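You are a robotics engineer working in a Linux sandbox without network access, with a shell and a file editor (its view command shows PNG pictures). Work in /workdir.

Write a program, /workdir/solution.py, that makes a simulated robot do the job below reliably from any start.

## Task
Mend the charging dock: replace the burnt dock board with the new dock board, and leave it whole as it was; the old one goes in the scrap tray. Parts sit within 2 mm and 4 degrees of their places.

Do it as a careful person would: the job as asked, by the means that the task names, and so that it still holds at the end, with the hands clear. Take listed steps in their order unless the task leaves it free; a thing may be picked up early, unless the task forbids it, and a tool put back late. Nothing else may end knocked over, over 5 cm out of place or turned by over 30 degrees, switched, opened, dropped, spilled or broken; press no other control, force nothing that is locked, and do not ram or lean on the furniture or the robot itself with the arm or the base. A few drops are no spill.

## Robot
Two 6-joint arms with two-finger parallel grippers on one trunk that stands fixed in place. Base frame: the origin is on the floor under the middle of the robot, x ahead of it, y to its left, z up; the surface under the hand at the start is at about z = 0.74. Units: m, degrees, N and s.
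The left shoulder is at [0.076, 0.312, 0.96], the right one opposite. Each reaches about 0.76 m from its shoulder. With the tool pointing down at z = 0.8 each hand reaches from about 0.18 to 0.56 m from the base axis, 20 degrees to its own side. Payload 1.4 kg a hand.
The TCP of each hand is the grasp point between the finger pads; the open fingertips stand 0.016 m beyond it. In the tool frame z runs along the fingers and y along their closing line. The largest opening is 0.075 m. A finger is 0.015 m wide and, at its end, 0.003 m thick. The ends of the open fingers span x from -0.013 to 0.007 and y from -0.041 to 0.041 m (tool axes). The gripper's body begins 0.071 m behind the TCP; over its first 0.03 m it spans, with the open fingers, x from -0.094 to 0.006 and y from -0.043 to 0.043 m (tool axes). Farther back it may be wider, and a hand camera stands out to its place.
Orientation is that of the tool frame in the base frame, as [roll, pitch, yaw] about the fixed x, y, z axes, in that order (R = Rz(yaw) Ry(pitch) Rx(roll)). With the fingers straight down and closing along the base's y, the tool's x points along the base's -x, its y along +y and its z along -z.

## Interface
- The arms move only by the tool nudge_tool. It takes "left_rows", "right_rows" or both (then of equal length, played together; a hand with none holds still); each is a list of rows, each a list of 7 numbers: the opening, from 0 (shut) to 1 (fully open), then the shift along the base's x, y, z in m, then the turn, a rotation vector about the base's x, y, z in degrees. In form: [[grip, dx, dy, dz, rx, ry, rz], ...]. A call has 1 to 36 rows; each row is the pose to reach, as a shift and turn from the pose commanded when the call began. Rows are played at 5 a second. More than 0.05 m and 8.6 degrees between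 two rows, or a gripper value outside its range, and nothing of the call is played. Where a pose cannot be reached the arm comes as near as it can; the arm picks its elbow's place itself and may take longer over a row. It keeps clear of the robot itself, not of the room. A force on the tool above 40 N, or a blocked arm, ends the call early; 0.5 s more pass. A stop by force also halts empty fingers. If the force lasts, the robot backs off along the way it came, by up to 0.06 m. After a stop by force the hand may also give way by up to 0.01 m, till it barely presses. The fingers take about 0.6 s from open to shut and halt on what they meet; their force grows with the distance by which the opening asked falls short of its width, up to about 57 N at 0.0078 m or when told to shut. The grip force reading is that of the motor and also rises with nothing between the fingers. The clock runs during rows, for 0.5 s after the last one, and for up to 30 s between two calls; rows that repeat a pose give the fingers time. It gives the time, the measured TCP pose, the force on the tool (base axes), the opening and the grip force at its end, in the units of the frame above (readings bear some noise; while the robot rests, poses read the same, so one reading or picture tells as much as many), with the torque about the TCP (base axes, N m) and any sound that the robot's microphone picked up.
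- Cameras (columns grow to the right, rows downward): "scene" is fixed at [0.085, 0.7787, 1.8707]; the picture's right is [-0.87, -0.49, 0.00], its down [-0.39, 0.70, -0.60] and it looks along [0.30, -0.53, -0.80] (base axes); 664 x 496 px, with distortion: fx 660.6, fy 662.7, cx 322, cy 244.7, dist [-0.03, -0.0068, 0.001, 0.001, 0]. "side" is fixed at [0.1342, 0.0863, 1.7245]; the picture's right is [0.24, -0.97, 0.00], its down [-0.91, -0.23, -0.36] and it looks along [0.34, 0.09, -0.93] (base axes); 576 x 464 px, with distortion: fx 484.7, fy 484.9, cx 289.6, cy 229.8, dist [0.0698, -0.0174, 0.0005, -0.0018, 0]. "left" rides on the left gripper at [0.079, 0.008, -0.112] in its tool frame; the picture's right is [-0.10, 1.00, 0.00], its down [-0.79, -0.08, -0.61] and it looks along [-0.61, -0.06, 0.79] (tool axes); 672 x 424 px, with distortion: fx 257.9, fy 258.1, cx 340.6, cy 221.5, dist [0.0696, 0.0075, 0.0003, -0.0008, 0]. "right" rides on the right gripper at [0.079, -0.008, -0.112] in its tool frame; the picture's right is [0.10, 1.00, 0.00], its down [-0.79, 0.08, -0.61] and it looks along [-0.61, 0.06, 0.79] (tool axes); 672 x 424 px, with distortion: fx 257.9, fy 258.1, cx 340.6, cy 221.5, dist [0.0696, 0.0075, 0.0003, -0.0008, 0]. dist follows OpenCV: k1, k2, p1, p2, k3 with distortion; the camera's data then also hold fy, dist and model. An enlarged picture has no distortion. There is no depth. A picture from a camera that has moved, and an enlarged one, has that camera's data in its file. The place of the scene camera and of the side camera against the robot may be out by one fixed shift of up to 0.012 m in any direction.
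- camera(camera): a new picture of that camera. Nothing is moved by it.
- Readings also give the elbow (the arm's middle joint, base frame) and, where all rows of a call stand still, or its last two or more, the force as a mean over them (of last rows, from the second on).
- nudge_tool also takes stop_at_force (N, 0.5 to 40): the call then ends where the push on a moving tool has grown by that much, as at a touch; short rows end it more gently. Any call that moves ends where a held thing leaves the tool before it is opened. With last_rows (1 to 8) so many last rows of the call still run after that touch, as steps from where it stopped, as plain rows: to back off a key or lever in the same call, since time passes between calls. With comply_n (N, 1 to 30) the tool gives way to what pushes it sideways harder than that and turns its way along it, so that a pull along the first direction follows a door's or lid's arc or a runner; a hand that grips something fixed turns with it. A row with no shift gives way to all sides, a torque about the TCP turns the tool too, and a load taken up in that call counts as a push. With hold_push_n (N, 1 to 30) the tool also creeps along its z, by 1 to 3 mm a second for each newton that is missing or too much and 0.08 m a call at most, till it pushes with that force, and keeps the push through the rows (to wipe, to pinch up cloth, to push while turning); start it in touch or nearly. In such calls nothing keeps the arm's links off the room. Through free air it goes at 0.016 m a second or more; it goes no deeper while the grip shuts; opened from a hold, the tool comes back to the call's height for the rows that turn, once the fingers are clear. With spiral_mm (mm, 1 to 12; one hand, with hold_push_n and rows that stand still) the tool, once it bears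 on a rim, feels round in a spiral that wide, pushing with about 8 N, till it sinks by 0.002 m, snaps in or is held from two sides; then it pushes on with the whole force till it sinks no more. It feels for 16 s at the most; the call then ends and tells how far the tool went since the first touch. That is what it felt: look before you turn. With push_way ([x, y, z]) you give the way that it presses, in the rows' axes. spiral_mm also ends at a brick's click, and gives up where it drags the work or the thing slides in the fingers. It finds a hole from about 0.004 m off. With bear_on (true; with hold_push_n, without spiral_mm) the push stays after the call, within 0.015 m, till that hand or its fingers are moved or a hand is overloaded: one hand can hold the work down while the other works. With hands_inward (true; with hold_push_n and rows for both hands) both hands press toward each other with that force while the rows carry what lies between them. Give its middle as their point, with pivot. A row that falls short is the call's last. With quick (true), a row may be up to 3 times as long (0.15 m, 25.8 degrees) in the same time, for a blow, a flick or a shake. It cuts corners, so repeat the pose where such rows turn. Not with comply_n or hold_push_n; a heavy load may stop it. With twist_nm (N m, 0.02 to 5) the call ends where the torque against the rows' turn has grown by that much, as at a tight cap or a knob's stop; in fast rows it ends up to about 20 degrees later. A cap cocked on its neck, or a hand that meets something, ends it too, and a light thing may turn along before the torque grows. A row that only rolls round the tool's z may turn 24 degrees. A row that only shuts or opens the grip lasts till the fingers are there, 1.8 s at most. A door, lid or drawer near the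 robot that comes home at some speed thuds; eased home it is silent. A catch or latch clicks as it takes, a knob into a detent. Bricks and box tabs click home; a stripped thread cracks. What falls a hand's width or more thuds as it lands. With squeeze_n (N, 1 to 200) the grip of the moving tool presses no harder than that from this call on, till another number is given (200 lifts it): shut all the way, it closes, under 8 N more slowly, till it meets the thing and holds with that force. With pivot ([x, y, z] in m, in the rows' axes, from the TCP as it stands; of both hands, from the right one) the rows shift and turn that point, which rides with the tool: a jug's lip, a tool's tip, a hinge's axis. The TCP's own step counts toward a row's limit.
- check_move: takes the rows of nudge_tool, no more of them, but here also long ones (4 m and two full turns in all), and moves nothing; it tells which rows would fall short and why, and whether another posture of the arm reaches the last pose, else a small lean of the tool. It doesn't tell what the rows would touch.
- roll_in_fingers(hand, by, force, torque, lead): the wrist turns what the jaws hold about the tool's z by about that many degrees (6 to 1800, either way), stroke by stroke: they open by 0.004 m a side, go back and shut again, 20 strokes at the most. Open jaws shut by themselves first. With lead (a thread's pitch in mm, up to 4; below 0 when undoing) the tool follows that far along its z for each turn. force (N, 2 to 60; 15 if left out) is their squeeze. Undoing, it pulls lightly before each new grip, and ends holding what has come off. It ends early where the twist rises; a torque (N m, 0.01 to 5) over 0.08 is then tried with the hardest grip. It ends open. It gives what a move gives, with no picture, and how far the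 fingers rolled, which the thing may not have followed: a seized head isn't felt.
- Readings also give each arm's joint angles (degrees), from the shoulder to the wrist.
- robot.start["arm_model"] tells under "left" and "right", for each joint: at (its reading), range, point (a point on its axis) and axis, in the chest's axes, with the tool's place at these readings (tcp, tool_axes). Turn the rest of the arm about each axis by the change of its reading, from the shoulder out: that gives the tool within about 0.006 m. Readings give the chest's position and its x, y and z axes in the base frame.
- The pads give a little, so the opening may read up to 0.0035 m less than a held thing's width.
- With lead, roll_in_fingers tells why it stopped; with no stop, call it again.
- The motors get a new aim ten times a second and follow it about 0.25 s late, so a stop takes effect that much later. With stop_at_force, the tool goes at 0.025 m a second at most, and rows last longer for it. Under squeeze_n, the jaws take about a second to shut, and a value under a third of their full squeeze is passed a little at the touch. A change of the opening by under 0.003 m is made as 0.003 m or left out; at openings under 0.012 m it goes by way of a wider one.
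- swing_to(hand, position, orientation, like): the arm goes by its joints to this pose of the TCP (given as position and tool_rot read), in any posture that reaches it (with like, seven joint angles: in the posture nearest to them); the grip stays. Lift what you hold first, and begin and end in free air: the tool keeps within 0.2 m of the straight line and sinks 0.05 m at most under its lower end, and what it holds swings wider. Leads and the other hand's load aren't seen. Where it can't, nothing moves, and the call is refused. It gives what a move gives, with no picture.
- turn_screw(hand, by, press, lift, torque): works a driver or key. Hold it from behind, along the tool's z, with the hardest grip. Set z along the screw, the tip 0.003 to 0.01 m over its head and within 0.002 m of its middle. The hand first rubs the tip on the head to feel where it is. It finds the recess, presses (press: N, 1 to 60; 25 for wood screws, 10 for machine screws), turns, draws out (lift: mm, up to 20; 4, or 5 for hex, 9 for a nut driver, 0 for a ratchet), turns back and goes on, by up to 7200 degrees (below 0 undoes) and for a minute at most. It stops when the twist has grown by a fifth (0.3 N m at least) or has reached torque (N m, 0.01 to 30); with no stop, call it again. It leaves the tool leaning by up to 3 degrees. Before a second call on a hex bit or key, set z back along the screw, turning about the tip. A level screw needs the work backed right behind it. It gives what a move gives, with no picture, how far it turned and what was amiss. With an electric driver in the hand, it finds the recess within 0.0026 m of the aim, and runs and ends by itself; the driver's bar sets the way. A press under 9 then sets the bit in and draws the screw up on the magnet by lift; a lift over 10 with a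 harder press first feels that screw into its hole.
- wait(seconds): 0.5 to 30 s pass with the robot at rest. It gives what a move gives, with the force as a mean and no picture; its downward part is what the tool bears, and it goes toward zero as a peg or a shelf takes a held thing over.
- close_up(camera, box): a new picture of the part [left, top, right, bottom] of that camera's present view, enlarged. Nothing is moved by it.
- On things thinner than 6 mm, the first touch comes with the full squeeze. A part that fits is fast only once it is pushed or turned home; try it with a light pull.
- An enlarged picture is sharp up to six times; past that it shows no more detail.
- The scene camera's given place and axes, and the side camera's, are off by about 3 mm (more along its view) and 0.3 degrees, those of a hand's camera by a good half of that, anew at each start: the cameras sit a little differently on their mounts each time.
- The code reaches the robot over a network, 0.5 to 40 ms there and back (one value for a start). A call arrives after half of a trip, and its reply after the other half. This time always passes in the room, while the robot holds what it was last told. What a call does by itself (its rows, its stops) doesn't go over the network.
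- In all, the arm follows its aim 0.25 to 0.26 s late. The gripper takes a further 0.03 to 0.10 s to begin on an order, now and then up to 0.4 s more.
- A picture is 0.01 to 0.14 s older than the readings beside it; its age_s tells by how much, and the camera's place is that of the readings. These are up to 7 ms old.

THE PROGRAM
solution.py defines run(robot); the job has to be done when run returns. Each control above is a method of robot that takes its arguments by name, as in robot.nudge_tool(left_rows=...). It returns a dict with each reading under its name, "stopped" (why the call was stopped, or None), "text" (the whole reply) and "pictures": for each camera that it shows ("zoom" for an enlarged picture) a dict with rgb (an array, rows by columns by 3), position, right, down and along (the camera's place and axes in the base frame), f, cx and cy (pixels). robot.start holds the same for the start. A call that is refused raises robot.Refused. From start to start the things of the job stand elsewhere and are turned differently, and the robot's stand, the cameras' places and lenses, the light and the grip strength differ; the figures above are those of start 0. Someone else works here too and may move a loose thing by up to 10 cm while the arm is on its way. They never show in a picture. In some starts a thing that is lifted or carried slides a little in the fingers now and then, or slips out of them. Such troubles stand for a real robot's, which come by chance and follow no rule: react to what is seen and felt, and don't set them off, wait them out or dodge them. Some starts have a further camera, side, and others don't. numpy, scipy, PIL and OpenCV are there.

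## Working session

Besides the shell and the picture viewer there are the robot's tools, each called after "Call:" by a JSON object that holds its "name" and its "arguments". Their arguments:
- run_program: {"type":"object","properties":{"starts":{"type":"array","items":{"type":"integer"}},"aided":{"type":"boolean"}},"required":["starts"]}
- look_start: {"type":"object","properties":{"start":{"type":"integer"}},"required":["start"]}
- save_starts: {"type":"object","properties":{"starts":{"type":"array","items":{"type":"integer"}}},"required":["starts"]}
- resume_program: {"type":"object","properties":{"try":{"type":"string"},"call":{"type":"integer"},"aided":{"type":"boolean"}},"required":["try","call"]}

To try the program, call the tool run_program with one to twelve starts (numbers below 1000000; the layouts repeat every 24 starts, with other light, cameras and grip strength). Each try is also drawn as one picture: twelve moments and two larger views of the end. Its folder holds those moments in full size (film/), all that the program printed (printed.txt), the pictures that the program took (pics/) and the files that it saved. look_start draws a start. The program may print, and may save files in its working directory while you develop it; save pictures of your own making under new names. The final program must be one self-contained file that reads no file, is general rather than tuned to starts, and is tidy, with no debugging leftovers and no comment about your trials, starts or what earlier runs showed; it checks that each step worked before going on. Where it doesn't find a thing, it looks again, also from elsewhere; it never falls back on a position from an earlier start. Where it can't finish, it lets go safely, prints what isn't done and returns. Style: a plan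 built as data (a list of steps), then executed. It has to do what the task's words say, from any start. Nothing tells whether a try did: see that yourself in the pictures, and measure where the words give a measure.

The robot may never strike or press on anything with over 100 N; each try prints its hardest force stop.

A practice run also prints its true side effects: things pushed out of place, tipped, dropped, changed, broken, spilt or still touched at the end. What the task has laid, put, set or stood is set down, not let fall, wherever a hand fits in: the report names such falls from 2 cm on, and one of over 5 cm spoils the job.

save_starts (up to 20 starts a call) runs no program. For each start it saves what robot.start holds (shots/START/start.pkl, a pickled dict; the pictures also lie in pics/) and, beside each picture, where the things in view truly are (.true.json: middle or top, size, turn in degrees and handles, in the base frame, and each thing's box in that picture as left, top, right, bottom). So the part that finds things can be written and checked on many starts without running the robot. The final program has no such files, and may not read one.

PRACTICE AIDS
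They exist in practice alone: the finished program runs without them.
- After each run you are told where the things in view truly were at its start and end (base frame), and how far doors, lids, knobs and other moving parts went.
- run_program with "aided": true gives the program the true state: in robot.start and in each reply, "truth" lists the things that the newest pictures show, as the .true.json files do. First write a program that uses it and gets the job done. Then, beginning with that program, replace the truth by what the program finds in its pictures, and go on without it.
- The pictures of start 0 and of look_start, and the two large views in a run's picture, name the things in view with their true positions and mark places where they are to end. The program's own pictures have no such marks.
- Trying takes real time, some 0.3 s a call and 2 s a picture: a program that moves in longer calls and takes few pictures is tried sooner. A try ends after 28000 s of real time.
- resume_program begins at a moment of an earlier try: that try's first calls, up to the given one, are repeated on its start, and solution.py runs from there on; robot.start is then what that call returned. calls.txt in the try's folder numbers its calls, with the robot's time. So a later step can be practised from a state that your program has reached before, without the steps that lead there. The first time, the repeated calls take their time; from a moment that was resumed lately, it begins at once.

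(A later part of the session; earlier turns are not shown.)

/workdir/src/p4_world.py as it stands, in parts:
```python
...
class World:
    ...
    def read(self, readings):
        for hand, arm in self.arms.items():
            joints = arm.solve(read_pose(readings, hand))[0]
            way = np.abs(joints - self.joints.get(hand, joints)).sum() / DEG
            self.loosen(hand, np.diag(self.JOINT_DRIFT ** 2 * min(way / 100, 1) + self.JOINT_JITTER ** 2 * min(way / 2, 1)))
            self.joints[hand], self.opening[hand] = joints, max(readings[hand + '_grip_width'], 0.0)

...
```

```bash
cd /workdir && cat > lg.py <<'EOF'
import sys,re,glob
t=open(glob.glob(f'/workdir/runs/{sys.argv[1]}*/printed.txt')[0]).read().split('\n')
a=sys.argv[2] if len(sys.argv)>2 else ''; n=int(sys.argv[3]) if len(sys.argv)>3 else 9999
i=[k for k,l in enumerate(t) if a in l][0]
for l in t[i:i+n]:
    l=re.sub(r' sd \[[^\]]*\]','',l); l=re.sub(r' e\[[^\]]*\]','',l); l=re.sub(r'\s+',' ',l).replace('[ ','[').replace(' ]',']').replace(' t err',') err')
    print(l[:200])
EOF
grep -E "STEP|While|TIP|WEIGH|!!|leg" runs/020_start11/printed.txt | cut -c1-170; python3 lg.py 020 "STEP seat the new" 130 | grep -vE "fingers|travel"
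```

```text
STEP look over the table c0 t0
STEP bring the dock within reach of both hands c22 t21
STEP pull the cover off c24 t26
TIP -0.6956264805510975 1.4196945989734742 -3.6539378233416895
   !! 62 nudge_tool None ['heard: pop']
WEIGH [0.0, 0.2]
STEP set the cover aside c73 t104
  leg cover left tilt 0 w56 goal 1897 (280,230,0.0 y-90.0 t0.0) t109
STEP set the weight aside c87 t119
  leg weight left tilt 0 w42 goal 2566 (360,410,0.0 y-60.0 t0.0) t122
  leg weight left tilt 0 w42 goal 2566 (360,410,0.0 y-60.0 t0.0) t136
STEP put the burnt board in the scrap tray c114 t147
  leg burnt board left tilt 0 w10 goal None (440,-30,0.0 y60.0 t0.0) t152
  leg burnt board left tilt 0 w10 goal None (440,-30,0.0 y60.0 t0.0) t167
  leg burnt board right tilt 0 w16 goal 19 (532,-215,3.9 y-168.3 t0.1) t181
  leg burnt board right tilt 0 w16 goal 7 (534,-213,3.9 y11.7 t0.1) t196
STEP seat the new board c168 t206
  leg new board left tilt 16 w10 goal None (440,-30,0.0 y60.0 t0.0) t209
  leg new board left tilt 16 w10 goal None (440,-30,0.0 y60.0 t0.0) t226
  leg new board left tilt 0 w10 goal 0 (443,149,4.5 y-69.0 t0.0) t238
  leg new board left tilt 0 w10 goal 0 (443,149,4.5 y-69.0 t0.0) t254
STEP seat the weight c237 t276
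  leg weight left tilt 0 w42 goal 0 (443,149,11.5 y-69.2 t0.0) t278
  leg weight left tilt 0 w42 goal 0 (442,149,11.5 y-69.2 t0.0) t289
STEP seat the cover c277 t314
  leg cover left tilt 0 w56 goal 0 (443,151,10.2 y-68.8 t0.3) t316
  leg cover left tilt 0 w56 goal 0 (443,150,10.2 y-68.9 t0.4) t327
While trying to seat the cover: the base is not seen where it should be
While trying to seat the cover: the base cannot be found
  leg cover left tilt 0 w56 goal 2046 (260,230,0.0 y-60.0 t0.0) t369
  leg cover left tilt 0 w56 goal 0 (443,150,10.3 y-68.7 t0.5) t381
  leg cover left tilt 0 w56 goal 0 (443,150,10.3 y-68.7 t0.5) t392
While trying to seat the cover: the cover does not go into its seat
  leg cover left tilt 0 w56 goal 2063 (260,230,0.0 y-60.0 t0.0) t475
  leg cover left tilt 0 w56 goal 0 (441,151,10.2 y-68.5 t0.9) t489
  leg cover left tilt 0 w56 goal 0 (440,151,10.2 y-68.5 t0.9) t500
While trying to seat the cover: the cover does not go into its seat
  leg cover left tilt 0 w56 goal 2060 (260,230,0.0 y-60.0 t0.0) t617
  leg cover left tilt 0 w56 goal 0 (444,151,10.4 y-68.7 t0.1) t631
  leg cover left tilt 0 w56 goal 0 (444,151,10.4 y-68.7 t0.1) t642
While trying to seat the cover: the cover is not in its seat
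  leg cover left tilt 0 w56 goal 0 (446,151,10.6 y-68.9 t0.2) t674
  leg cover left tilt 8 w56 goal 0 (446,151,10.6 y-68.9 t0.2) t687
While trying to seat the cover: the base is not seen where it should be
  leg cover left tilt 8 w56 goal 2033 (260,230,0.0 y-60.0 t0.0) t751
STEP seat the new board c168 t206
 leg new board left tilt 16 w10 goal None (440,-30,0.0 y60.0 t0.0) t209
 see#65 c174 left new board ok q0.73 s1.00 c0.87 inn [-0. -10.2 -1.4 -0.3 -0.5 0.1] (573,153,-1.4 y123.4 t0.2) err [9.4 8.3 -1.1] 0.4 tt0 
 settle c176 left (576,156,60.6 y123.2) err [0.3 -0.4 -2.3] 0.4 F[-4.2, 1.0, 0.1]
 see#66 c177 left new board ok q0.72 s1.00 c0.87 inn [0.8 -1.9 -0.1 0.1 -0. 0.2] (574,154,-1.5 y123.4 t0.3) err [10.1 8.5 -1.2] 0.4 tt0 
 settle c179 left (577,157,42.7 y123.3) err [0.3 -0.1 -0.1] 0.3 F[-1.1, 0.1, 0.0]
 see#67 c180 left new board ok q0.71 s0.93 c0.83 inn [-0.3 0.5 0.3 0.3 0.1 0.1] (574,154,-1.5 y123.4 t0.3) err [10.3 8.5 -1.2] 0.4 tt0 
 settle c181 left (577,156,25.8 y123.4) err [0.6 -0.7 1.] 0.3 F[0.5, -0.1, 0.2]
 see#68 c182 left new board ok q0.71 s0.85 c0.74 inn [-0.2 0.7 0.2 -0. -0. 0.] (574,153,-1.4 y123.4 t0.2) err [10.1 8.4 -1.1] 0.4 tt0 
 settle c184 left (577,157,33.3 y123.4) err [0.4 0.1 1.5] 0.0 F[-1.6, 0.6, 1.0]
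 settle c185 left (576,157,43.4 y123.4) err [-0.8 -0.1 -0.4] 0.1 F[0.4, 0.7, -1.2]
 settle c186 left (578,158,60.3 y123.5) err [0.5 0.7 0.5] 0.2 F[-2.8, 0.7, -0.5]
 see#69 c187 left new board ok q0.73 s0.78 c0.68 inn [-0.7 -0.3 0.1 -0.3 -0.7 0.1] (575,154,37.1 y123.6 t1.0) err [10.3 8.6 -1.6] -0.4 tt0 
 leg new board left tilt 16 w10 goal None (440,-30,0.0 y60.0 t0.0) t226
 see#70 c189 left new board ok q0.69 s0.78 c0.65 inn [0. -0. 0.1 -0.1 0.9 0.2] (441,-32,29.0 y60.3 t1.4) err [11.8 4.2 1.3] 0.3 tt1 
 settle c191 left (445,-30,31.3 y59.7) err [0.2 0.9 2.3] 0.3 F[0.2, 0.2, 0.8]
 lower c192 new board [0.5 1.6 0.8 0.6 -0.2 0.3] F[-0.8, 1.7, 2.0]
 bear c193 left 0 F[-0.4, 0.1, -0.1] [443.9 -29.1 764.2] w9.3
 settle c195 left (443,-29,58.0 y60.6) err [-0.9 0.8 -2.5] 0.7 F[-1.1, 0.5, -0.5]
 see#71 c196 left new board ok q0.71 s1.00 c0.80 inn [0.5 -0.2 0.1 -0.2 0.3 -0.1] (440,-28,0.0 y60.2 t0.0) err [13. 5. 0.3] 0.2 tt0 
 leg new board left tilt 0 w10 goal 0 (443,149,4.5 y-69.0 t0.0) t238
 see#74 c202 left new board ok q0.68 s0.99 c0.83 inn [1.8 1.7 0.2 0.4 0.6 0.1] (440,-28,0.0 y60.2 t0.0) err [13.2 5.4 0.3] 0.2 tt0 
 settle c204 left (444,-28,61.0 y-119.7) err [-0.6 0.6 -2.] 0.4 F[-1.1, 0.8, -0.1]
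 see#75 c205 left new board ok q0.68 s0.94 c0.75 inn [-0.8 0.7 -1.2 0.1 -0. -0.1] (440,-28,0.0 y60.2 t0.0) err [13. 5.4 0.3] 0.2 tt0 
 settle c206 left (444,-28,44.0 y-119.9) err [-0. 0.7 1.] 0.2 F[-2.0, 1.8, 0.7]
 see#76 c207 left new board ok q0.71 s0.84 c0.71 inn [0. -0.2 -0.4 -0.3 -0.1 0.] (440,-28,0.0 y60.3 t0.0) err [12.8 5.4 0.3] 0.3 tt0 
 settle c208 left (444,-29,24.8 y-119.7) err [0.1 -0.5 -0.2] 0.3 F[1.1, -0.5, -1.5]
 see#77 c209 left new board ok q0.71 s0.78 c0.65 inn [-1.9 -0.2 0.6 -0.2 -0.2 -0.3] (440,-28,0.0 y60.3 t0.1) err [12.7 5.3 0.3] 0.3 tt0 
 settle c211 left (444,-27,33.1 y-119.5) err [-0.1 -1. 1.3] 0.2 F[1.0, 0.2, 0.4]
 settle c213 left (444,-26,45.1 y-119.4) err [-0.2 -0.1 1.4] 0.2 F[-1.4, 1.5, -0.7]
 settle c215 left (444,-27,59.9 y-119.5) err [-0.1 -0.2 0.1] 0.1 F[0.8, -1.3, -0.1]
 see#78 c216 left new board ok q0.73 s0.68 c0.66 inn [0.7 0.8 -0.1 0.3 -0.2 0.2] (439,-27,38.1 y60.4 t0.4) err [12.4 5.9 0.4] -0.6 tt0 
 leg new board left tilt 0 w10 goal 0 (443,149,4.5 y-69.0 t0.0) t254
 see#79 c219 left new board ok q0.64 s0.67 c0.57 inn [0.3 -0.1 -0.6 0.1 0.1 0.3] (443,147,42.3 y-68.5 t0.1) err [12.9 7.8 -1.4] 0.5 tt1 [1.9 -1.1 37.8 -0.1 -0.1 0.5]
 see#79 c219 left base ok q0.67 s0.98 c0.92 inn [-1.5 -0.9 -1. 0.2 0.2 0.2] (443,149,0.1 y-69.0 t0.0) err [14.1 8. 0.3] 0.0 tt0 
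 settle c220 left (439,146,61.1 y110.7) err [-1.1 0.5 0.1] 0.2 F[1.9, -1.0, -0.7]
 see#80 c221 left new board ok q0.64 s0.67 c0.56 inn [-0.1 0.1 0.2 0.2 0.1 0.1] (442,150,38.8 y-69.0 t0.2) err [14. 6.5 0.1] -0.0 tt1 [-0.9 -0.8 34.3 0. 0.2 -0.]
 see#80 c221 left base ok q0.61 s0.85 c0.85 inn [-0.1 0.1 0.2 0.3 0. 0.] (443,149,0.1 y-69.0 t0.0) err [14. 8. 0.3] -0.0 tt0 
 settle c222 left (440,146,43.2 y110.7) err [-0.7 0.7 0.4] 0.1 F[-0.2, -0.3, 0.3]
 see#81 c223 left new board ok q0.71 s0.67 c0.57 inn [0.3 0.1 -0.5 0.2 -0.1 -0.1] (442,150,20.6 y-69.1 t0.1) err [13.4 6.5 -1.1] -0.1 tt1 [-0.8 -0.4 16.1 0.1 0. -0.1]
 see#81 c223 left base ok q0.65 s0.76 c0.79 inn [0.4 -0.5 -0.6 0.2 -0.1 -0.1] (443,149,0.1 y-69.0 t0.0) err [13.8 8. 0.3] -0.0 tt0 
 settle c227 left (441,146,35.3 y110.9) err [0.6 0.6 0.1] 0.2 F[-0.1, -0.3, -0.5]
 see#82 c228 left new board ok q0.66 s0.67 c0.58 inn [0.2 -0. -0.2 0.1 -0.1 0.1] (443,150,12.5 y-68.9 t0.1) err [13.5 6.6 -0.2] 0.1 tt1 [-0.3 0.8 7.9 0.1 0. 0.2]
 see#82 c228 left base ok q0.68 s0.72 c0.77 inn [0. 0.1 0.4 0.2 0.1 0.] (443,149,0.1 y-69.0 t0.0) err [13.9 8. 0.3] -0.0 tt0 
 settle c229 left (440,145,35.4 y110.8) err [-0.3 -0.1 0.1] 0.1 F[0.2, 0.2, -0.7]
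 see#83 c230 left new board ok q0.64 s0.67 c0.58 inn [-0. -0. 0.1 -0.2 -0. -0.2] (443,149,12.7 y-69.1 t0.2) err [13.6 5.8 -0.] -0.1 tt1 [0. -0.3 8.2 -0.2 -0. -0.1]
 see#83 c230 left base ok q0.67 s0.73 c0.77 inn [0.5 -0.9 0.1 0. 0.2 -0.1] (443,149,0.1 y-69.0 t0.0) err [13.9 7.9 0.3] -0.0 tt0 
 lower c231 new board [1.5 -0.3 0.4 0. -0.1 -0.2] F[-1.3, 0.3, 0.7]
 bear c232 left 2.1 F[0.1, -0.3, 1.7] [440.1 144.2 766.7] w9.0
 see#84 c233 left new board ok q0.67 s0.67 c0.58 inn [-0.5 -0. 0.5 -0.2 -0.4 -0.2] (443,148,4.2 y-69.5 t0.6) err [13.7 6.1 -0.5] -0.5 tt1 [0.9 -0.5 -0.3 -0.2 -0.5 -0.4]
 see#84 c233 left base ok q0.68 s0.70 c0.75 inn [1. -0.7 -0.4 0. -0. -0.2] (443,149,0.1 y-69.2 t0.0) err [13.7 7.5 0.3] -0.2 tt0 
 bear c234 left 0 F[1.5, -0.4, -0.6] [440.8 144.5 767.6] w9.0
 settle c236 left (441,144,65.7 y110.8) err [1.3 -1. 1.] 0.1 F[0.7, 0.2, -0.8]
 see#85 c237 left base ok q0.53 s0.85 c0.76 inn [-1. -0.1 0.6 0.1 0.4 0.] (443,149,0.1 y-69.2 t0.0) err [13.6 7.6 0.3] -0.2 tt0 
 see#85 c237 left new board ok q0.61 s0.94 c0.63 inn [-0.1 -0.2 -0.6 0.3 1.4 0.1] (443,148,4.6 y-69.2 t0.8) err [13.1 6.2 -0.1] -0.2 tt0 [0.4 0.4 0.1 0.2 0.7 0.]
STEP seat the weight c237 t276
 leg weight left tilt 0 w42 goal 0 (443,149,11.5 y-69.2 t0.0) t278
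 see#88 c242 left weight ok q0.74 s1.00 c0.93 inn [-0.7 1.1 -1.3 0.2 -0.1 -0.1] (362,414,-0.1 y-59.3 t0.0) err [8.6 10.5 -0.1] -0.3 tt0 
 settle c243 left (361,414,55.8 y120.7) err [-1. 1.1 0.] 0.3 F[0.7, -0.8, 0.1]
 see#89 c244 left weight ok q0.75 s1.00 c0.92 inn [0.2 0.3 -0.2 -0.1 0.2 -0.] (362,413,-0.1 y-59.3 t0.0) err [8.9 10.5 -0.1] -0.3 tt0 
 settle c245 left (362,414,35.6 y120.6) err [-0. 1. -0.1] 0.1 F[-0.3, 0.1, 0.4]
 see#90 c246 left weight ok q0.73 s1.00 c0.89 inn [1.6 -0.1 -0.1 -0.1 0.3 -0.3] (362,413,-0.1 y-59.4 t0.1) err [9.1 10.2 -0.1] -0.4 tt0 
 settle c247 left (362,412,17.7 y120.8) err [-0.8 -0.4 -0.1] 0.1 F[0.1, -0.5, 0.8]
 see#91 c248 left weight ok q0.68 s1.00 c0.86 inn [0.2 0.1 -0. -0.1 0.3 -0.1] (362,413,-0.1 y-59.4 t0.1) err [9.1 10.1 -0.1] -0.4 tt0 
 settle c250 left (362,412,28.0 y120.7) err [0.5 -0. 1.1] 0.3 F[-0.6, 0.3, -2.1]
 settle c251 left (362,412,39.4 y120.7) err [-0.4 0.1 0.6] 0.2 F[0.0, -0.2, -2.4]
 settle c252 left (362,412,54.9 y120.7) err [-0.1 -0.4 0.1] 0.2 F[-0.4, 0.2, -2.1]
 see#92 c253 left weight ok q0.65 s0.83 c0.75 inn [-0.1 -0.8 -0.2 -0.3 0.1 -0.1] (361,412,37.9 y-59.5 t0.3) err [8.5 11.5 0.9] 0.5 tt0 
 leg weight left tilt 0 w42 goal 0 (442,149,11.5 y-69.2 t0.0) t289
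 see#93 c255 left weight ok q0.68 s0.82 c0.73 inn [-0.3 -0. 0.4 0. 0.3 0.] (441,148,51.8 y-69.2 t0.3) err [13.9 8. 1.8] -0.2 tt1 [-0. -1.7 40.3 -0.1 0.3 -0.]
 see#93 c255 left base ok q0.65 s0.86 c0.79 inn [-0.8 1.2 1.8 0. -0.3 0.3] (442,149,0.1 y-69.2 t0.0) err [13.4 7.7 0.3] -0.2 tt0 
 settle c256 left (442,147,62.0 y111.0) err [-0.6 -0.1 -0.3] 0.2 F[0.7, -0.4, -1.5]
 see#94 c257 left weight ok q0.68 s0.83 c0.75 inn [-0. -0. 0.2 0. 0.1 0.] (442,149,45.4 y-69.2 t0.2) err [14.8 9.7 0.4] -0.2 tt0 [-0.2 -0.6 33.8 0.1 0.2 -0.]
 see#94 c257 left base ok q0.58 s0.92 c0.81 inn [-1.5 1.6 -0.2 -0.3 -0.2 0.2] (443,151,-0.0 y-69.0 t0.3) err [14.5 9.7 0.1] 0.0 tt0 
 settle c258 left (443,150,54.2 y111.1) err [-0.6 0.4 0.1] 0.3 F[0.4, -0.9, -2.0]
 see#95 c259 left weight ok q0.73 s0.81 c0.74 inn [-0.1 -0. 0.2 0.1 0.2 0.] (443,151,37.7 y-69.1 t0.1) err [14. 8.3 0.7] -0.1 tt0 [-0.6 -0.3 26.3 0.2 0. -0.2]
 see#95 c259 left base ok q0.56 s0.83 c0.76 inn [0.6 -0.6 -0. 0.2 -0.2 0.1] (443,151,-0.0 y-68.9 t0.2) err [14.5 9.6 0.1] 0.1 tt0 
 settle c263 left (444,151,46.6 y111.4) err [-0. 1. 0.8] 0.2 F[0.6, -0.9, -3.0]
 see#96 c264 left weight ok q0.72 s0.82 c0.76 inn [0.2 0. -0.3 -0. -0.2 -0.] (443,152,30.0 y-68.8 t0.2) err [14.5 8.7 1.] 0.2 tt0 [-0.9 0.4 18.6 -0. 0. 0.1]
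 see#96 c264 left base ok q0.54 s0.75 c0.70 inn [0.4 0.3 0.9 0.3 -0.2 0.] (444,151,-0.0 y-68.9 t0.3) err [14.5 9.6 0.1] 0.1 tt0 
 settle c265 left (443,150,45.8 y111.3) err [-0.3 0.4 -0.2] 0.3 F[-0.2, 0.6, -1.4]
 see#97 c266 left weight ok q0.73 s0.83 c0.77 inn [0. -0. -0. 0. -0. 0.] (443,151,29.1 y-68.9 t0.1) err [14. 8.1 0.1] 0.1 tt0 [-0.5 -0.2 17.7 -0.2 0.2 -0.]
 see#97 c266 left base ok q0.53 s0.79 c0.70 inn [0.6 -0.9 -0. 0.1 -0.2 -0.] (444,151,-0.0 y-68.9 t0.3) err [14.5 9.6 0.1] 0.1 tt0 
 settle c270 left (445,149,46.3 y111.2) err [1.4 -0.7 0.2] 0.4 F[-0.2, 0.4, -2.1]
 lower c271 weight [-0.5 -0. -0.4 -0.2 0.1 0.1] F[0.0, 0.4, 0.6]
 bear c272 left 4.2 F[-0.9, 1.3, 2.4] [443.1 149.4 767.1] w41.8
 see#98 c273 left weight ok q0.80 s0.81 c0.82 inn [-0.3 -0.1 0.5 0.1 0.4 0.1] (443,151,10.8 y-68.8 t0.2) err [13.6 8.5 -0.2] 0.2 tt0 [-0.2 -0.8 -0.6 -0.3 0.4 0.1]
 see#98 c273 left base ok q0.55 s0.68 c0.68 inn [0.1 -0.4 -0.8 -0. 0.2 0.1] (443,150,-0.0 y-68.8 t0.3) err [14.4 8.5 0.1] 0.2 tt0 
 bear c274 left 0 F[0.7, -0.5, 1.0] [443.7 148.7 768.3] w41.8
 settle c276 left (444,148,65.2 y111.3) err [0.2 -0.6 0.8] 0.1 F[-0.3, 0.9, -1.0]
 see#99 c277 left base ok q0.57 s1.00 c0.93 inn [-1.2 -0.6 0.4 -0.3 0.2 -0.1] (443,151,-0.0 y-68.8 t0.3) err [14.4 8.5 0.1] 0.2 tt0 
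 see#99 c277 left weight ok q0.81 s1.00 c0.86 inn [-0. 0.1 0. 0.2 -0. 0.1] (443,150,11.9 y-68.9 t0.2) err [14.3 7.9 0.9] 0.1 tt0 [0.6 -0.4 0.5 0.1 0.3 -0.]
STEP seat the cover c277 t314
 leg cover left tilt 0 w56 goal 0 (443,151,10.2 y-68.8 t0.3) t316
 see#102 c282 left cover ok q0.60 s1.00 c0.93 inn [-3.4 0.6 -0. -0.2 0.3 0.3] (284,230,-0.0 y-89.6 t0.0) err [11.9 4.9 -0.2] 0.4 tt0 
 settle c283 left (293,230,89.3 y-179.5) err [-1.3 0.1 -0.7] 0.6 F[-1.6, -0.1, -0.4]
 see#103 c284 left cover ok q0.66 s1.00 c0.89 inn [-0.2 -0.5 -0.4 -0.2 0.1 -0.1] (284,230,-0.0 y-89.6 t0.0) err [11.9 4.9 -0.2] 0.4 tt0 
 settle c285 left (295,230,68.9 y-179.5) err [0.3 0.3 -1.1] 0.3 F[-0.1, 0.8, 0.2]
 see#104 c286 left cover ok q0.66 s0.97 c0.86 inn [0.5 0.6 -0. -0. -0.1 -0.1] (284,230,-0.0 y-89.6 t0.0) err [12. 4.9 -0.2] 0.4 tt0 
 settle c287 left (294,230,52.6 y-179.5) err [-0.4 0.2 0.6] 0.1 F[-0.6, -0.5, 0.5]
 see#105 c288 left cover ok q0.67 s0.94 c0.81 inn [0.5 -0. 0. -0. 0. -0.1] (284,230,-0.0 y-89.6 t0.0) err [12. 4.8 -0.2] 0.4 tt0 
 settle c291 left (296,231,62.0 y-179.4) err [1.3 0.4 0.6] 0.2 F[-1.9, 0.7, -0.6]
 settle c292 left (296,231,73.6 y-179.4) err [1.3 0.2 0.3] 0.1 F[-0.1, -0.4, -0.5]
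 settle c293 left (294,231,90.5 y-179.4) err [-0.3 0.2 1.1] 0.1 F[1.2, 0.8, -1.2]
 see#106 c294 left cover ok q0.79 s0.91 c0.80 inn [-0.6 0.1 -0. -0.1 -0. -0.] (284,231,39.0 y-89.5 t0.0) err [10.9 5.6 -0.2] -0.5 tt0 
 leg cover left tilt 0 w56 goal 0 (443,150,10.2 y-68.9 t0.4) t327
 see#107 c296 left cover ok q0.70 s0.91 c0.85 inn [-0. -0.1 -0. -0.1 -0. -0.] (443,150,47.9 y-69.2 t0.3) err [12. 7.9 1.7] -0.2 tt0 [0.6 -0.1 37.6 -0.1 0.1 -0.4]
 see#107 c296 left base ok q0.54 s1.00 c0.75 inn [0.4 -1.3 0.8 0.3 0.1 -0.] (443,150,0.0 y-68.8 t0.4) err [14. 8. 0.2] 0.2 tt0 
 settle c299 left (452,155,96.3 y-158.6) err [-0.4 0.5 0.5] 0.2 F[-2.0, 0.4, -0.6]
 see#108 c300 left cover ok q0.71 s0.91 c0.86 inn [-0. 0. 0. -0. 0. 0.] (442,151,44.8 y-68.7 t0.3) err [13.2 8.7 0.6] 0.3 tt0 [-0.6 -0.3 34.5 -0.2 -0. 0.1]
```

```bash
cd /workdir && ls && wc -l src/* && cat build.sh
```

```text
arm.py
b1.py
b2.py
b3.py
b4.py
b5.py
ba.py
baseviews.pkl
boardviews.pkl
build.sh
crop.py
dev.py
devhooks.py
dockviews.pkl
ed.py
exp1.py
exp2.py
exp3.py
exp4.py
exp5.py
exp6.py
exp7.py
exp8.py
exp9.py
exp_lib.py
exp_lib2.py
exp_lib3.py
hand0.py
kin.py
lg.py
models0.py
mont.py
pics
play.pkl
refit.py
runs
shape0.py
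shots
solution.py
src
start0
t1.py
t10.py
t11.py
t12.py
t13.py
t2.py
t3.py
t4.py
t5.py
t6.py
t7.py
t8.py
t9.py
tab.py
twohand.pkl
v
weightviews.pkl
  103 src/p0_math.py
  324 src/p1_shapes.py
   94 src/p2_arm.py
  213 src/p3_vision.py
  138 src/p4_world.py
  284 src/p5_plan.py
  264 src/p6_rig.py
  426 src/p7_job.py
 1846 total
#!/bin/bash
cd /workdir; cat src/p[0-9]*.py > solution.py; [ "$1" = dev ] && cat devhooks.py >> solution.py; python3 -c "import solution" && wc -l solution.py
```

```bash
cd /workdir && cat src/p0_math.py src/p1_shapes.py
```

```text
"""Mend the charging dock: swap its burnt board for the new one.

The dock is a stack: base, board, steel weight, push-fit cover. Every thing is found by fitting
its model to the pictures; one filter holds the things' poses together with the errors of the
arms and cameras. The job itself is the list PLAN at the end of this file.
Units are metres and radians, except in the models (mm) and where degrees are named.
"""
import contextlib
import copy
import itertools
import math
from collections import namedtuple
from functools import lru_cache

import cv2
import numpy as np
from scipy.spatial import ConvexHull, cKDTree
from scipy.spatial.transform import Rotation

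MM = 0.001
DEG = math.pi / 180
TABLE = 0.74
HANDS = ('left', 'right')
OPEN = 0.075
X, Y, Z = np.eye(3)
DOWN = np.diag([-1.0, 1.0, -1.0])


class Mishap(Exception):
    """Something went wrong that another attempt may put right."""


# ---------------------------------------------------------------- poses (all take stacks, too)

def norm(v):
    return np.linalg.norm(v, axis=-1)


def unit(v):
    return v / np.maximum(norm(v), 1e-12)[..., None]


def turn(axis, angle):
    angle = np.asarray(angle, float)[..., None, None]
    K = np.cross(np.eye(3), np.asarray(axis, float)[..., None, :])
    return np.eye(3) + np.sin(angle) * K + (1 - np.cos(angle)) * (K @ K)


def pose(R=np.eye(3), p=(0, 0, 0)):
    p = np.asarray(p, float)
    T = np.zeros(np.broadcast_shapes(R.shape[:-2], p.shape[:-1]) + (4, 4))
    T[..., :3, :3], T[..., :3, 3], T[..., 3, 3] = R, p, 1
    return T


def shift(x=0.0, y=0.0, z=0.0):
    return pose(p=np.stack(np.broadcast_arrays(x, y, z), -1))


def flat(x, y, yaw, z=TABLE):
    return shift(x, y, z) @ pose(turn(Z, yaw))


def inv(T):
    R = np.swapaxes(T[..., :3, :3], -1, -2)
    return pose(R, -(R @ T[..., :3, 3:])[..., 0])


def apply(T, P):
    return P @ np.swapaxes(T[..., :3, :3], -1, -2) + T[..., None, :3, 3]


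def twist(x):
    return pose(turn(unit(x[..., 3:]), norm(x[..., 3:])), x[..., :3])


def rotvec(R):
    return Rotation.from_matrix(R).as_rotvec()


def between(A, B):
    """The shift and turn that lead from pose A to pose B, in A's axes."""
    T = inv(A) @ B
    return np.concatenate([T[..., :3, 3], rotvec(T[..., :3, :3])], -1)


def heading(T):
    return np.arctan2(T[..., 1, 0], T[..., 0, 0])


def wrap(angle, period=2 * math.pi):
    return (angle + period / 2) % period - period / 2


def spread(mm, degrees):
    """A covariance from standard deviations along and about three axes."""
    return np.diag(np.concatenate([np.ones(3) * mm * MM, np.ones(3) * degrees * DEG]) ** 2)


def thin(count, most):
    """At most so many evenly spread indices."""
    return np.linspace(0, count - 1, min(count, most)).round().astype(int)


# ---------------------------------------------------------------- models of the things

AROUND = unit(np.array([d for d in itertools.product((-1, 0, 1), repeat=3) if any(d)], float))

# Mean and spread of (brightness, blue over red, green) against the table's own, in log units.
MATERIALS = {
    'table': ((-0.05, 0.0, 0.0), (0.5, 0.16, 0.1)),
    'white': ((0.45, -0.62, -0.02), (0.33, 0.17, 0.08)),
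    'steel': ((0.3, -0.57, -0.03), (0.4, 0.16, 0.08)),
    'grey': ((-0.2, -0.53, -0.04), (0.36, 0.15, 0.08)),
    'black': ((-0.7, -0.62, -0.03), (0.36, 0.18, 0.09)),
    'brown': ((-0.6, -0.86, 0.0), (0.4, 0.2, 0.14)),
    'green': ((-0.25, -0.4, 0.4), (0.42, 0.2, 0.2)),
    'wood': ((0.0, -1.22, 0.02), (0.42, 0.22, 0.09)),
    'red': ((-0.25, -1.55, -0.42), (0.45, 0.38, 0.16)),
    'pink': ((0.4, -0.85, -0.2), (0.4, 0.17, 0.08)),
    'paper': ((0.3, -0.71, -0.01), (0.55, 0.14, 0.08)),
}
MATERIAL = {name: i for i, name in enumerate(MATERIALS)}


def cuboid(x, y, z):
    return np.array(list(itertools.product(x, y, z)), float)


def grown(corners, margin):
    return (corners[:, None] + margin * AROUND).reshape(-1, 3)


def sparse(P, spacing):
    return P[np.sort(np.unique(np.floor(P / spacing + 0.37), axis=0, return_index=True)[1])]


class Solid:
    """A convex body."""

    def __init__(self, corners):
        hull = ConvexHull(corners)
        self.corners, self.triangles = corners[hull.vertices], corners[hull.simplices]
        self.normals = np.unique(hull.equations[:, :3].round(5) + 0.0, axis=0)
        self.offsets = (corners @ self.normals.T).max(0)
        self.bevels = np.unique(np.vstack([self.normals, AROUND.round(5)]), axis=0)
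        self.reach = (corners @ self.bevels.T).max(0)
        self.low, self.high = corners.min(0), corners.max(0)

    def distance(self, P):
        return (P @ self.bevels.T - self.reach).max(-1)

    def surface(self, spacing):
        points = [self.corners]
        for tri in self.triangles:
            n = int(norm(tri - np.roll(tri, 1, 0)).max() / spacing) + 2
            points.append(np.array([(i, j, n - i - j) for i in range(n + 1) for j in range(n + 1 - i)]) @ tri / n)
        return np.vstack(points)


class Shape:
    """A thing as solids, points on its edges and spots of colour. It is drawn up in mm."""

    def __init__(self, grain=5.0, ground=('table',)):
        self.grain, self.ground = grain, tuple(MATERIAL[name] for name in ground)
        self.solids, self.edges, self.spots = [], np.zeros((0, 16)), np.zeros((0, 7))

    def solid(self, corners, material=None):
        solid = Solid(np.array(corners, float) * MM)
        self.solids.append(solid)
        if material:
            P = solid.surface(0.6 * self.grain * MM)
            depth = P @ solid.normals.T - solid.offsets
            spots = np.c_[P, solid.normals[depth.argmax(1)], np.full(len(P), MATERIAL[material])]
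            self.spots = np.vstack([self.spots, sparse(spots[np.sort(depth)[:, -2] < -0.6 * MM], self.grain * MM)])

    def paint(self, x, y, z, material):
        low, high = np.transpose([x, y, z]) * MM
        self.spots[((self.spots[:, :3] >= low) & (self.spots[:, :3] <= high)).all(1), 6] = MATERIAL[material]

    def edge(self, a, b, faces=(Z, Z), weight=1.0, radius=0.0, crease=1.0, owner=-1):
        """An edge between two faces; `crease` is how well it shows where both faces are in view."""
        a, b = np.array(a, float), np.array(b, float)
        length, along = norm(b - a), unit(b - a)
        end = min(radius + 0.7, 0.3 * length)
        n = max(1, round((length - 2 * end) / (0.3 * self.grain)))
        P = a + (end + (np.arange(n)[:, None] + 0.5) / n * (length - 2 * end)) * along
        rest = np.tile([*along, *faces[0], *faces[1], radius * MM, weight, crease, owner], (n, 1))
        self.edges = np.vstack([self.edges, np.c_[P * MM, rest]])

    def outline(self, corners, normal=Z, weight=1.0):
        for a, b in zip(corners, corners[1:] + corners[:1]):
            self.edge(a, b, (normal, normal), weight)

    def rectangle(self, x, y, z, weight=1.0):
        self.outline([(x[0], y[0], z), (x[1], y[0], z), (x[1], y[1], z), (x[0], y[1], z)], Z, weight)

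    def label(self, x, y, z):
        self.outline([(-x, y, z[0]), (x, y, z[0]), (x, y, z[1]), (-x, y, z[1])], -Y)

    def ring(self, x, y, z, radius, weight=1.0):
        angles = np.linspace(0, 2 * math.pi, max(8, round(4 * radius)), endpoint=False)
        self.outline([(x + radius * math.cos(a), y + radius * math.sin(a), z) for a in angles], Z, weight)

    def wires(self, x, y, z, weight=1.0, radius=0.0, crease=1.0, foot=0.5, owner=-1):
        """The twelve edges of a box; those at its foot count `foot` times as much."""
        limits = np.sort(np.array([x, y, z], float))
        for (i, j, k), sj, sk in itertools.product(((0, 1, 2), (1, 0, 2), (2, 0, 1)), (0, 1), (0, 1)):
            ends = np.zeros((2, 3))
            ends[:, i], ends[:, j], ends[:, k] = limits[i], limits[j, sj], limits[k, sk]
            faces = np.eye(3)[[j, k]] * [[2 * sj - 1], [2 * sk - 1]]
            if k == 2 and sk == 0:
                self.edge(*ends, faces, weight * foot, owner=owner)
            else:
                self.edge(*ends, faces, weight, radius, crease, owner)

    def block(self, x, y, z, material, **look):
        self.wires(x, y, z, owner=len(self.solids), **look)
        self.solid(cuboid(x, y, z), material)

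    def frame(self, x, y, z, inner_x, inner_y, material):
        """The solids of a box with an opening through it from above."""
        for i in (0, 1):
            self.solid(cuboid(x, (y[i], inner_y[i]), z), material)
            self.solid(cuboid((x[i], inner_x[i]), y, z), material)

    def finish(self):
        most = max(len(s.normals) for s in self.solids)
        pad = [np.arange(most) % len(s.normals) for s in self.solids]
        self.normals = np.array([s.normals[i] for s, i in zip(self.solids, pad)])
        self.offsets = np.array([s.offsets[i] for s, i in zip(self.solids, pad)])
        corners = np.vstack([s.corners for s in self.solids])
        self.low, self.high = corners.min(0), corners.max(0)
        self.corners = cuboid(*np.transpose([self.low, self.high]))
        gap = self.grain * MM
        self.spots = self.spots[self.distance(self.spots[:, :3] + 0.5 * MM * self.spots[:, 3:6]) > 0.2 * MM]
        self.cloud = sparse(np.vstack([corners] + [s.surface(1.5 * gap) for s in self.solids]), 1.5 * gap)
        halo = grown(sparse(np.vstack([corners] + [s.surface(gap) for s in self.solids]), gap), gap)
        halo[:, 2] = np.maximum(halo[:, 2], 0)
        self.halo = sparse(halo[self.distance(halo) > 0.85 * gap], 1.2 * gap)
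        return self

    def distance(self, P, far=0.1):
        """How far the points lie from the thing; beyond `far`, from its bounding box."""
        out = norm(np.maximum(np.maximum(self.low - P, P - self.high), 0))
        near = out < far
        Q, best = P[near], np.full(near.sum(), np.inf)
        for solid in self.solids:
            best = np.minimum(best, solid.distance(Q))
        out[near] = best
        return out

    def hides(self, P, eye, owner=None, margin=-0.15 * MM):
        """Which of the lines from the points to the eye pass through the thing."""
        normals = self.normals.reshape(-1, 3).T
        layout = (len(P),) + self.offsets.shape
        rate = ((eye - P) @ normals).reshape(layout)
        share = (self.offsets + margin - (P @ normals).reshape(layout)) / np.where(rate == 0, 1e-12, rate)
        hit = np.where(rate < 0, share, 0).max(2) < np.where(rate >= 0, share, 1).min(2)
        if owner is not None:
            hit &= np.arange(len(self.solids)) != owner[:, None]
        return hit.any(1)

    def edges_from(self, eye):
        """Points, directions and weights of the edges that show from the eye."""
        P, along, A, B = (self.edges[:, i:i + 3] for i in (0, 3, 6, 9))
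        radius, weight, crease, owner = self.edges[:, 12:].T
        view = unit(eye - P)
        a, b = (A * view).sum(1), (B * view).sum(1)
        across = unit(np.cross(along, view))
        both = (a > 0) & (b > 0)
        out = np.where(both[:, None], unit(A + B), np.sign((across * (A + B)).sum(1))[:, None] * across)
        P = P + radius[:, None] * (out - A - B)
        weight = weight * np.where(both, crease, 1.0) * norm(np.cross(along, view))
        keep = (np.maximum(a, b) > 0.08) & (weight > 0.05)
        keep[keep] = ~self.hides(P[keep], eye, owner[keep])
        return P[keep], along[keep], weight[keep]

    def spots_from(self, eye):
        """Points, materials and apparent areas of the spots that show from the eye."""
        facing = (unit(eye - self.spots[:, :3]) * self.spots[:, 3:6]).sum(1)
        keep = facing > 0.2
        keep[keep] = ~self.hides(self.spots[keep, :3], eye)
        return self.spots[keep, :3], self.spots[keep, 6].astype(int), facing[keep] * self.grain ** 2


def base_shape():
    s = Shape()
    s.frame((-56, 56), (-29, 29), (0, 10.2), (-53.7, 53.7), (-26.7, 26.7), 'grey')
    s.solid(cuboid((-56, 56), (-29, 29), (0, 2.4)), 'grey')
    s.wires((-56, 56), (-29, 29), (0, 10.2))
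    s.rectangle((-53.7, 53.7), (-26.7, 26.7), 10.2)
    s.label(7.1, -29, (2.7, 7.8))
    for a in (-1, 1):
        s.block((51.1 * a, 52.4 * a), (-18, 18), (2.4, 13.9), None, weight=0.4, foot=0)
        s.solid(cuboid((34 * a, 42 * a), (-4, 4), (2.4, 11.4)))
        s.solid(cuboid((36.5 * a, 39.5 * a), (-1.5, 1.5), (11.4, 20.3)))
        s.ring(38 * a, 0, 11.6, 5.5, 0.7)
        s.ring(38 * a, 0, 20.3, 1.6, 0.7)
        for b in (-1, 1):
            s.block((35 * a, 45 * a), (24.1 * b, 26.3 * b), (2.4, 13.9), None, weight=0.4, foot=0)
            s.rectangle((29.4 * a, 30.3 * a), (14.4 * b, 22.3 * b), 9, 0.4)
            s.rectangle((22.4 * a, 29.4 * a), (21.4 * b, 22.3 * b), 9, 0.4)
            s.ring(23 * a, 15 * b, 4.6, 2.4, 0.7)
    return s.finish()


def board_shape(burnt):
    s = Shape(4, ('table', 'pink', 'red'))
    s.block((-28, 28), (-20, 20), (0, 1.6), 'green')
    if burnt:
        s.paint((-28, -2), (-14, 13), (0, 2), 'brown')
    s.block((-8, 8), (-9, 1), (1.6, 22), 'brown' if burnt else 'black', radius=0.8, crease=0.2, foot=0.7)
    s.block((-4, 4), (-5.2, -2.8), (22, 28.6), 'brown' if burnt else 'steel', radius=0.8, crease=0, foot=0, weight=0.7)
    s.block((-4.4, 4.4), (13, 20), (1.6, 4.8), 'white', radius=0.8, crease=0, foot=0.3)
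    s.block((14, 21), (7, 14), (1.6, 5), 'grey', radius=0.5, crease=0)
    s.block((-21, -13), (-5, 3), (1.6, 3), 'black', crease=0, weight=0.3 if burnt else 1)
    for y in (-9, 0):
        s.solid(cuboid((16.7, 21.3), (y - 2.3, y + 2.3), (1.6, 6.2)), 'green')
        s.paint((16, 22), (y - 3, y + 3), (6.1, 6.3), 'white')
        s.ring(19, y, 6.2, 3.1)
    return s.finish()


def weight_shape():
    s = Shape()
    s.frame((-47, 47), (-21, 21), (0, 8), (-9.6, 9.6), (-10.6, 10.6), 'steel')
    s.wires((-47, 47), (-21, 21), (0, 8), foot=0.4)
    s.rectangle((-9.6, 9.6), (-10.6, 10.6), 8)
    for x in (-38, 38):
        s.ring(x, 0, 8, 3.5, 1.5)
    return s.finish()


def cover_shape():
    s = Shape()
    s.frame((-56, 56), (-29, 29), (0, 12.4), (-9, 9), (-10, 2), 'white')
    s.wires((-56, 56), (-29, 29), (0, 12.4), foot=0.8)
    s.rectangle((-9, 9), (-10, 2), 12.4)
    s.block((-27.8, 27.8), (4.3, 14.5), (12.4, 61.7), 'white', radius=1.8, crease=0, foot=0, weight=0.7)
    s.block((-43.5, 43.5), (-16.7, -12), (12.4, 18.2), 'white', radius=0.5, crease=0, foot=0, weight=0.2)
    s.label(22, 3.7, (23.8, 56))
    s.paint((-22, 22), (3, 5), (23.8, 56), 'grey')
    return s.finish()


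def tray_shape():
    s = Shape(7)
    s.frame((-65, 65), (-50, 50), (0, 28), (-62, 62), (-47, 47), 'red')
    s.solid(cuboid((-65, 65), (-50, 50), (0, 4)), 'red')
    for a in (-1, 1):
        s.edge((-56, 50 * a, 28), (56, 50 * a, 28), (Z, a * Y), radius=1.2, crease=0.3, owner=(a + 1))
        s.edge((65 * a, -41, 28), (65 * a, 41, 28), (Z, a * X), radius=1.2, crease=0.3, owner=(a + 2))
        s.edge((-54, 49 * a, 0), (54, 49 * a, 0), (-Z, a * Y), weight=0.4, owner=(a + 1))
    return s.finish()


def rest_shape():
    s = Shape(6)
    s.block((-45, 45), (-36, 36), (0, 5.5), 'pink')
    s.block((-19, 19), (-13, 13), (5.5, 14), 'pink', weight=0.6)
    return s.finish()


def stamp_shape():
    s = Shape()
    s.block((-31, 31), (-16, 16), (0, 16), 'wood', radius=2.8, crease=0.2, foot=0.2)
    s.solid(cuboid((-7, 7), (-7, 7), (16, 50)), 'wood')
    s.solid(cuboid((-14, 14), (-14, 14), (50, 78)))
    knob = unit(AROUND[AROUND[:, 2] > -0.1])
    s.spots = np.vstack([s.spots, np.c_[(knob * 16.5 + (0, 0, 62)) * MM, knob, np.full(len(knob), MATERIAL['wood'])]])
    return s.finish()


def leaflet_shape():
    s = Shape(18)
    sheet = [(-210, -96.5, 0), (210, -96.5, 0), (210, 37.5, 265), (-210, 37.5, 265)]
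    s.solid(sheet + [(x, y + 2, z) for x, y, z in sheet], 'paper')
    s.solid([(x, y, z) for x in (-205, 205) for y, z in ((-90, 0), (96, 0), (-5, 170))], 'paper')
    s.outline(sheet, unit(np.array([0, -265, 134.0])))
    return s.finish()


# Height of each part's foot over the base's, when it is in its seat.
SEATS = {'burnt board': 4.4 * MM, 'new board': 4.4 * MM, 'weight': 11.4 * MM, 'cover': 10.2 * MM}
DRAWINGS = {'leaflet': leaflet_shape, 'tray': tray_shape, 'rest': rest_shape, 'stamp': stamp_shape,
            'base': base_shape, 'cover': cover_shape, 'weight': weight_shape,
            'new board': lambda: board_shape(False), 'burnt board': lambda: board_shape(True)}


@lru_cache(None)
def model(name):
    return DRAWINGS[name]()


def fingertip_shape(opening):
    """The outline of the fingertips as the hand's camera sees them, in the tool frame."""
    s = Shape(3)
    half = opening / MM / 2
    for a in (-1, 1):
        inner, outer = a * (half + 0.2), a * (half + 3.05)
        s.edge((6.2, outer, 14.5), (6.2, a * (half + 6.55), -5), (X, X))
        s.edge((6.2, inner, 15.5), (6.2, outer, 15.5), (X, X), 3)
        s.edge((5.2, inner, 15.5), (-4.6, inner, 15.5), (X, X))
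        s.edge((-4.6, inner, 15.5), (-18.3, inner, 0), (X, X))
    return s.edges[:, :3], s.edges[:, 3:6], s.edges[:, 13]


def hand_pieces(hand, opening):
    """Corners of the gripper's convex pieces in the tool frame: fingers and body, then wrist and camera."""
    profiles = [[(7, 16, 3), (-4.5, 16, 3), (-26, -7, 7), (7, -7, 7)],
                [(7, -7, 7), (-26, -7, 7), (-52, -29, 15), (-52, -62, 24), (7, -62, 27), (7, -50, 27)],
                [(-52, -29, 15), (-92, -44, 22), (-92, -62, 22), (-52, -62, 24)]]
    pieces = [[(x, a * (opening / MM / 2 + y), z) for x, z, thickness in profile for y in (0, thickness)]
              for profile in profiles for a in (-1, 1)]
    side = 8 if hand == 'left' else -8
    pieces += [cuboid((-94, 8), (-43, 43), (-80, -62)), cuboid((-94, -73), (-15, 15), (-102, -80)),
               [(30 * math.cos(a) - 44, 30 * math.sin(a), z) for a in np.arange(10) * math.pi / 5 for z in (-170, -80)],
               cuboid((-15, 75), (side - 5, side + 5), (-122, -112)), cuboid((72, 99), (side - 11, side + 11), (-133, -105))]
    return [np.array(piece, float) * MM for piece in pieces]


@lru_cache(None)
def hand_cloud(hand, opening_mm):
    solids = [Solid(piece) for piece in hand_pieces(hand, opening_mm * MM)]
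    return np.vstack([sparse(solid.surface(size * MM), size * MM) for solid, size in zip(solids, (6, 6) + (12,) * 9)])
```

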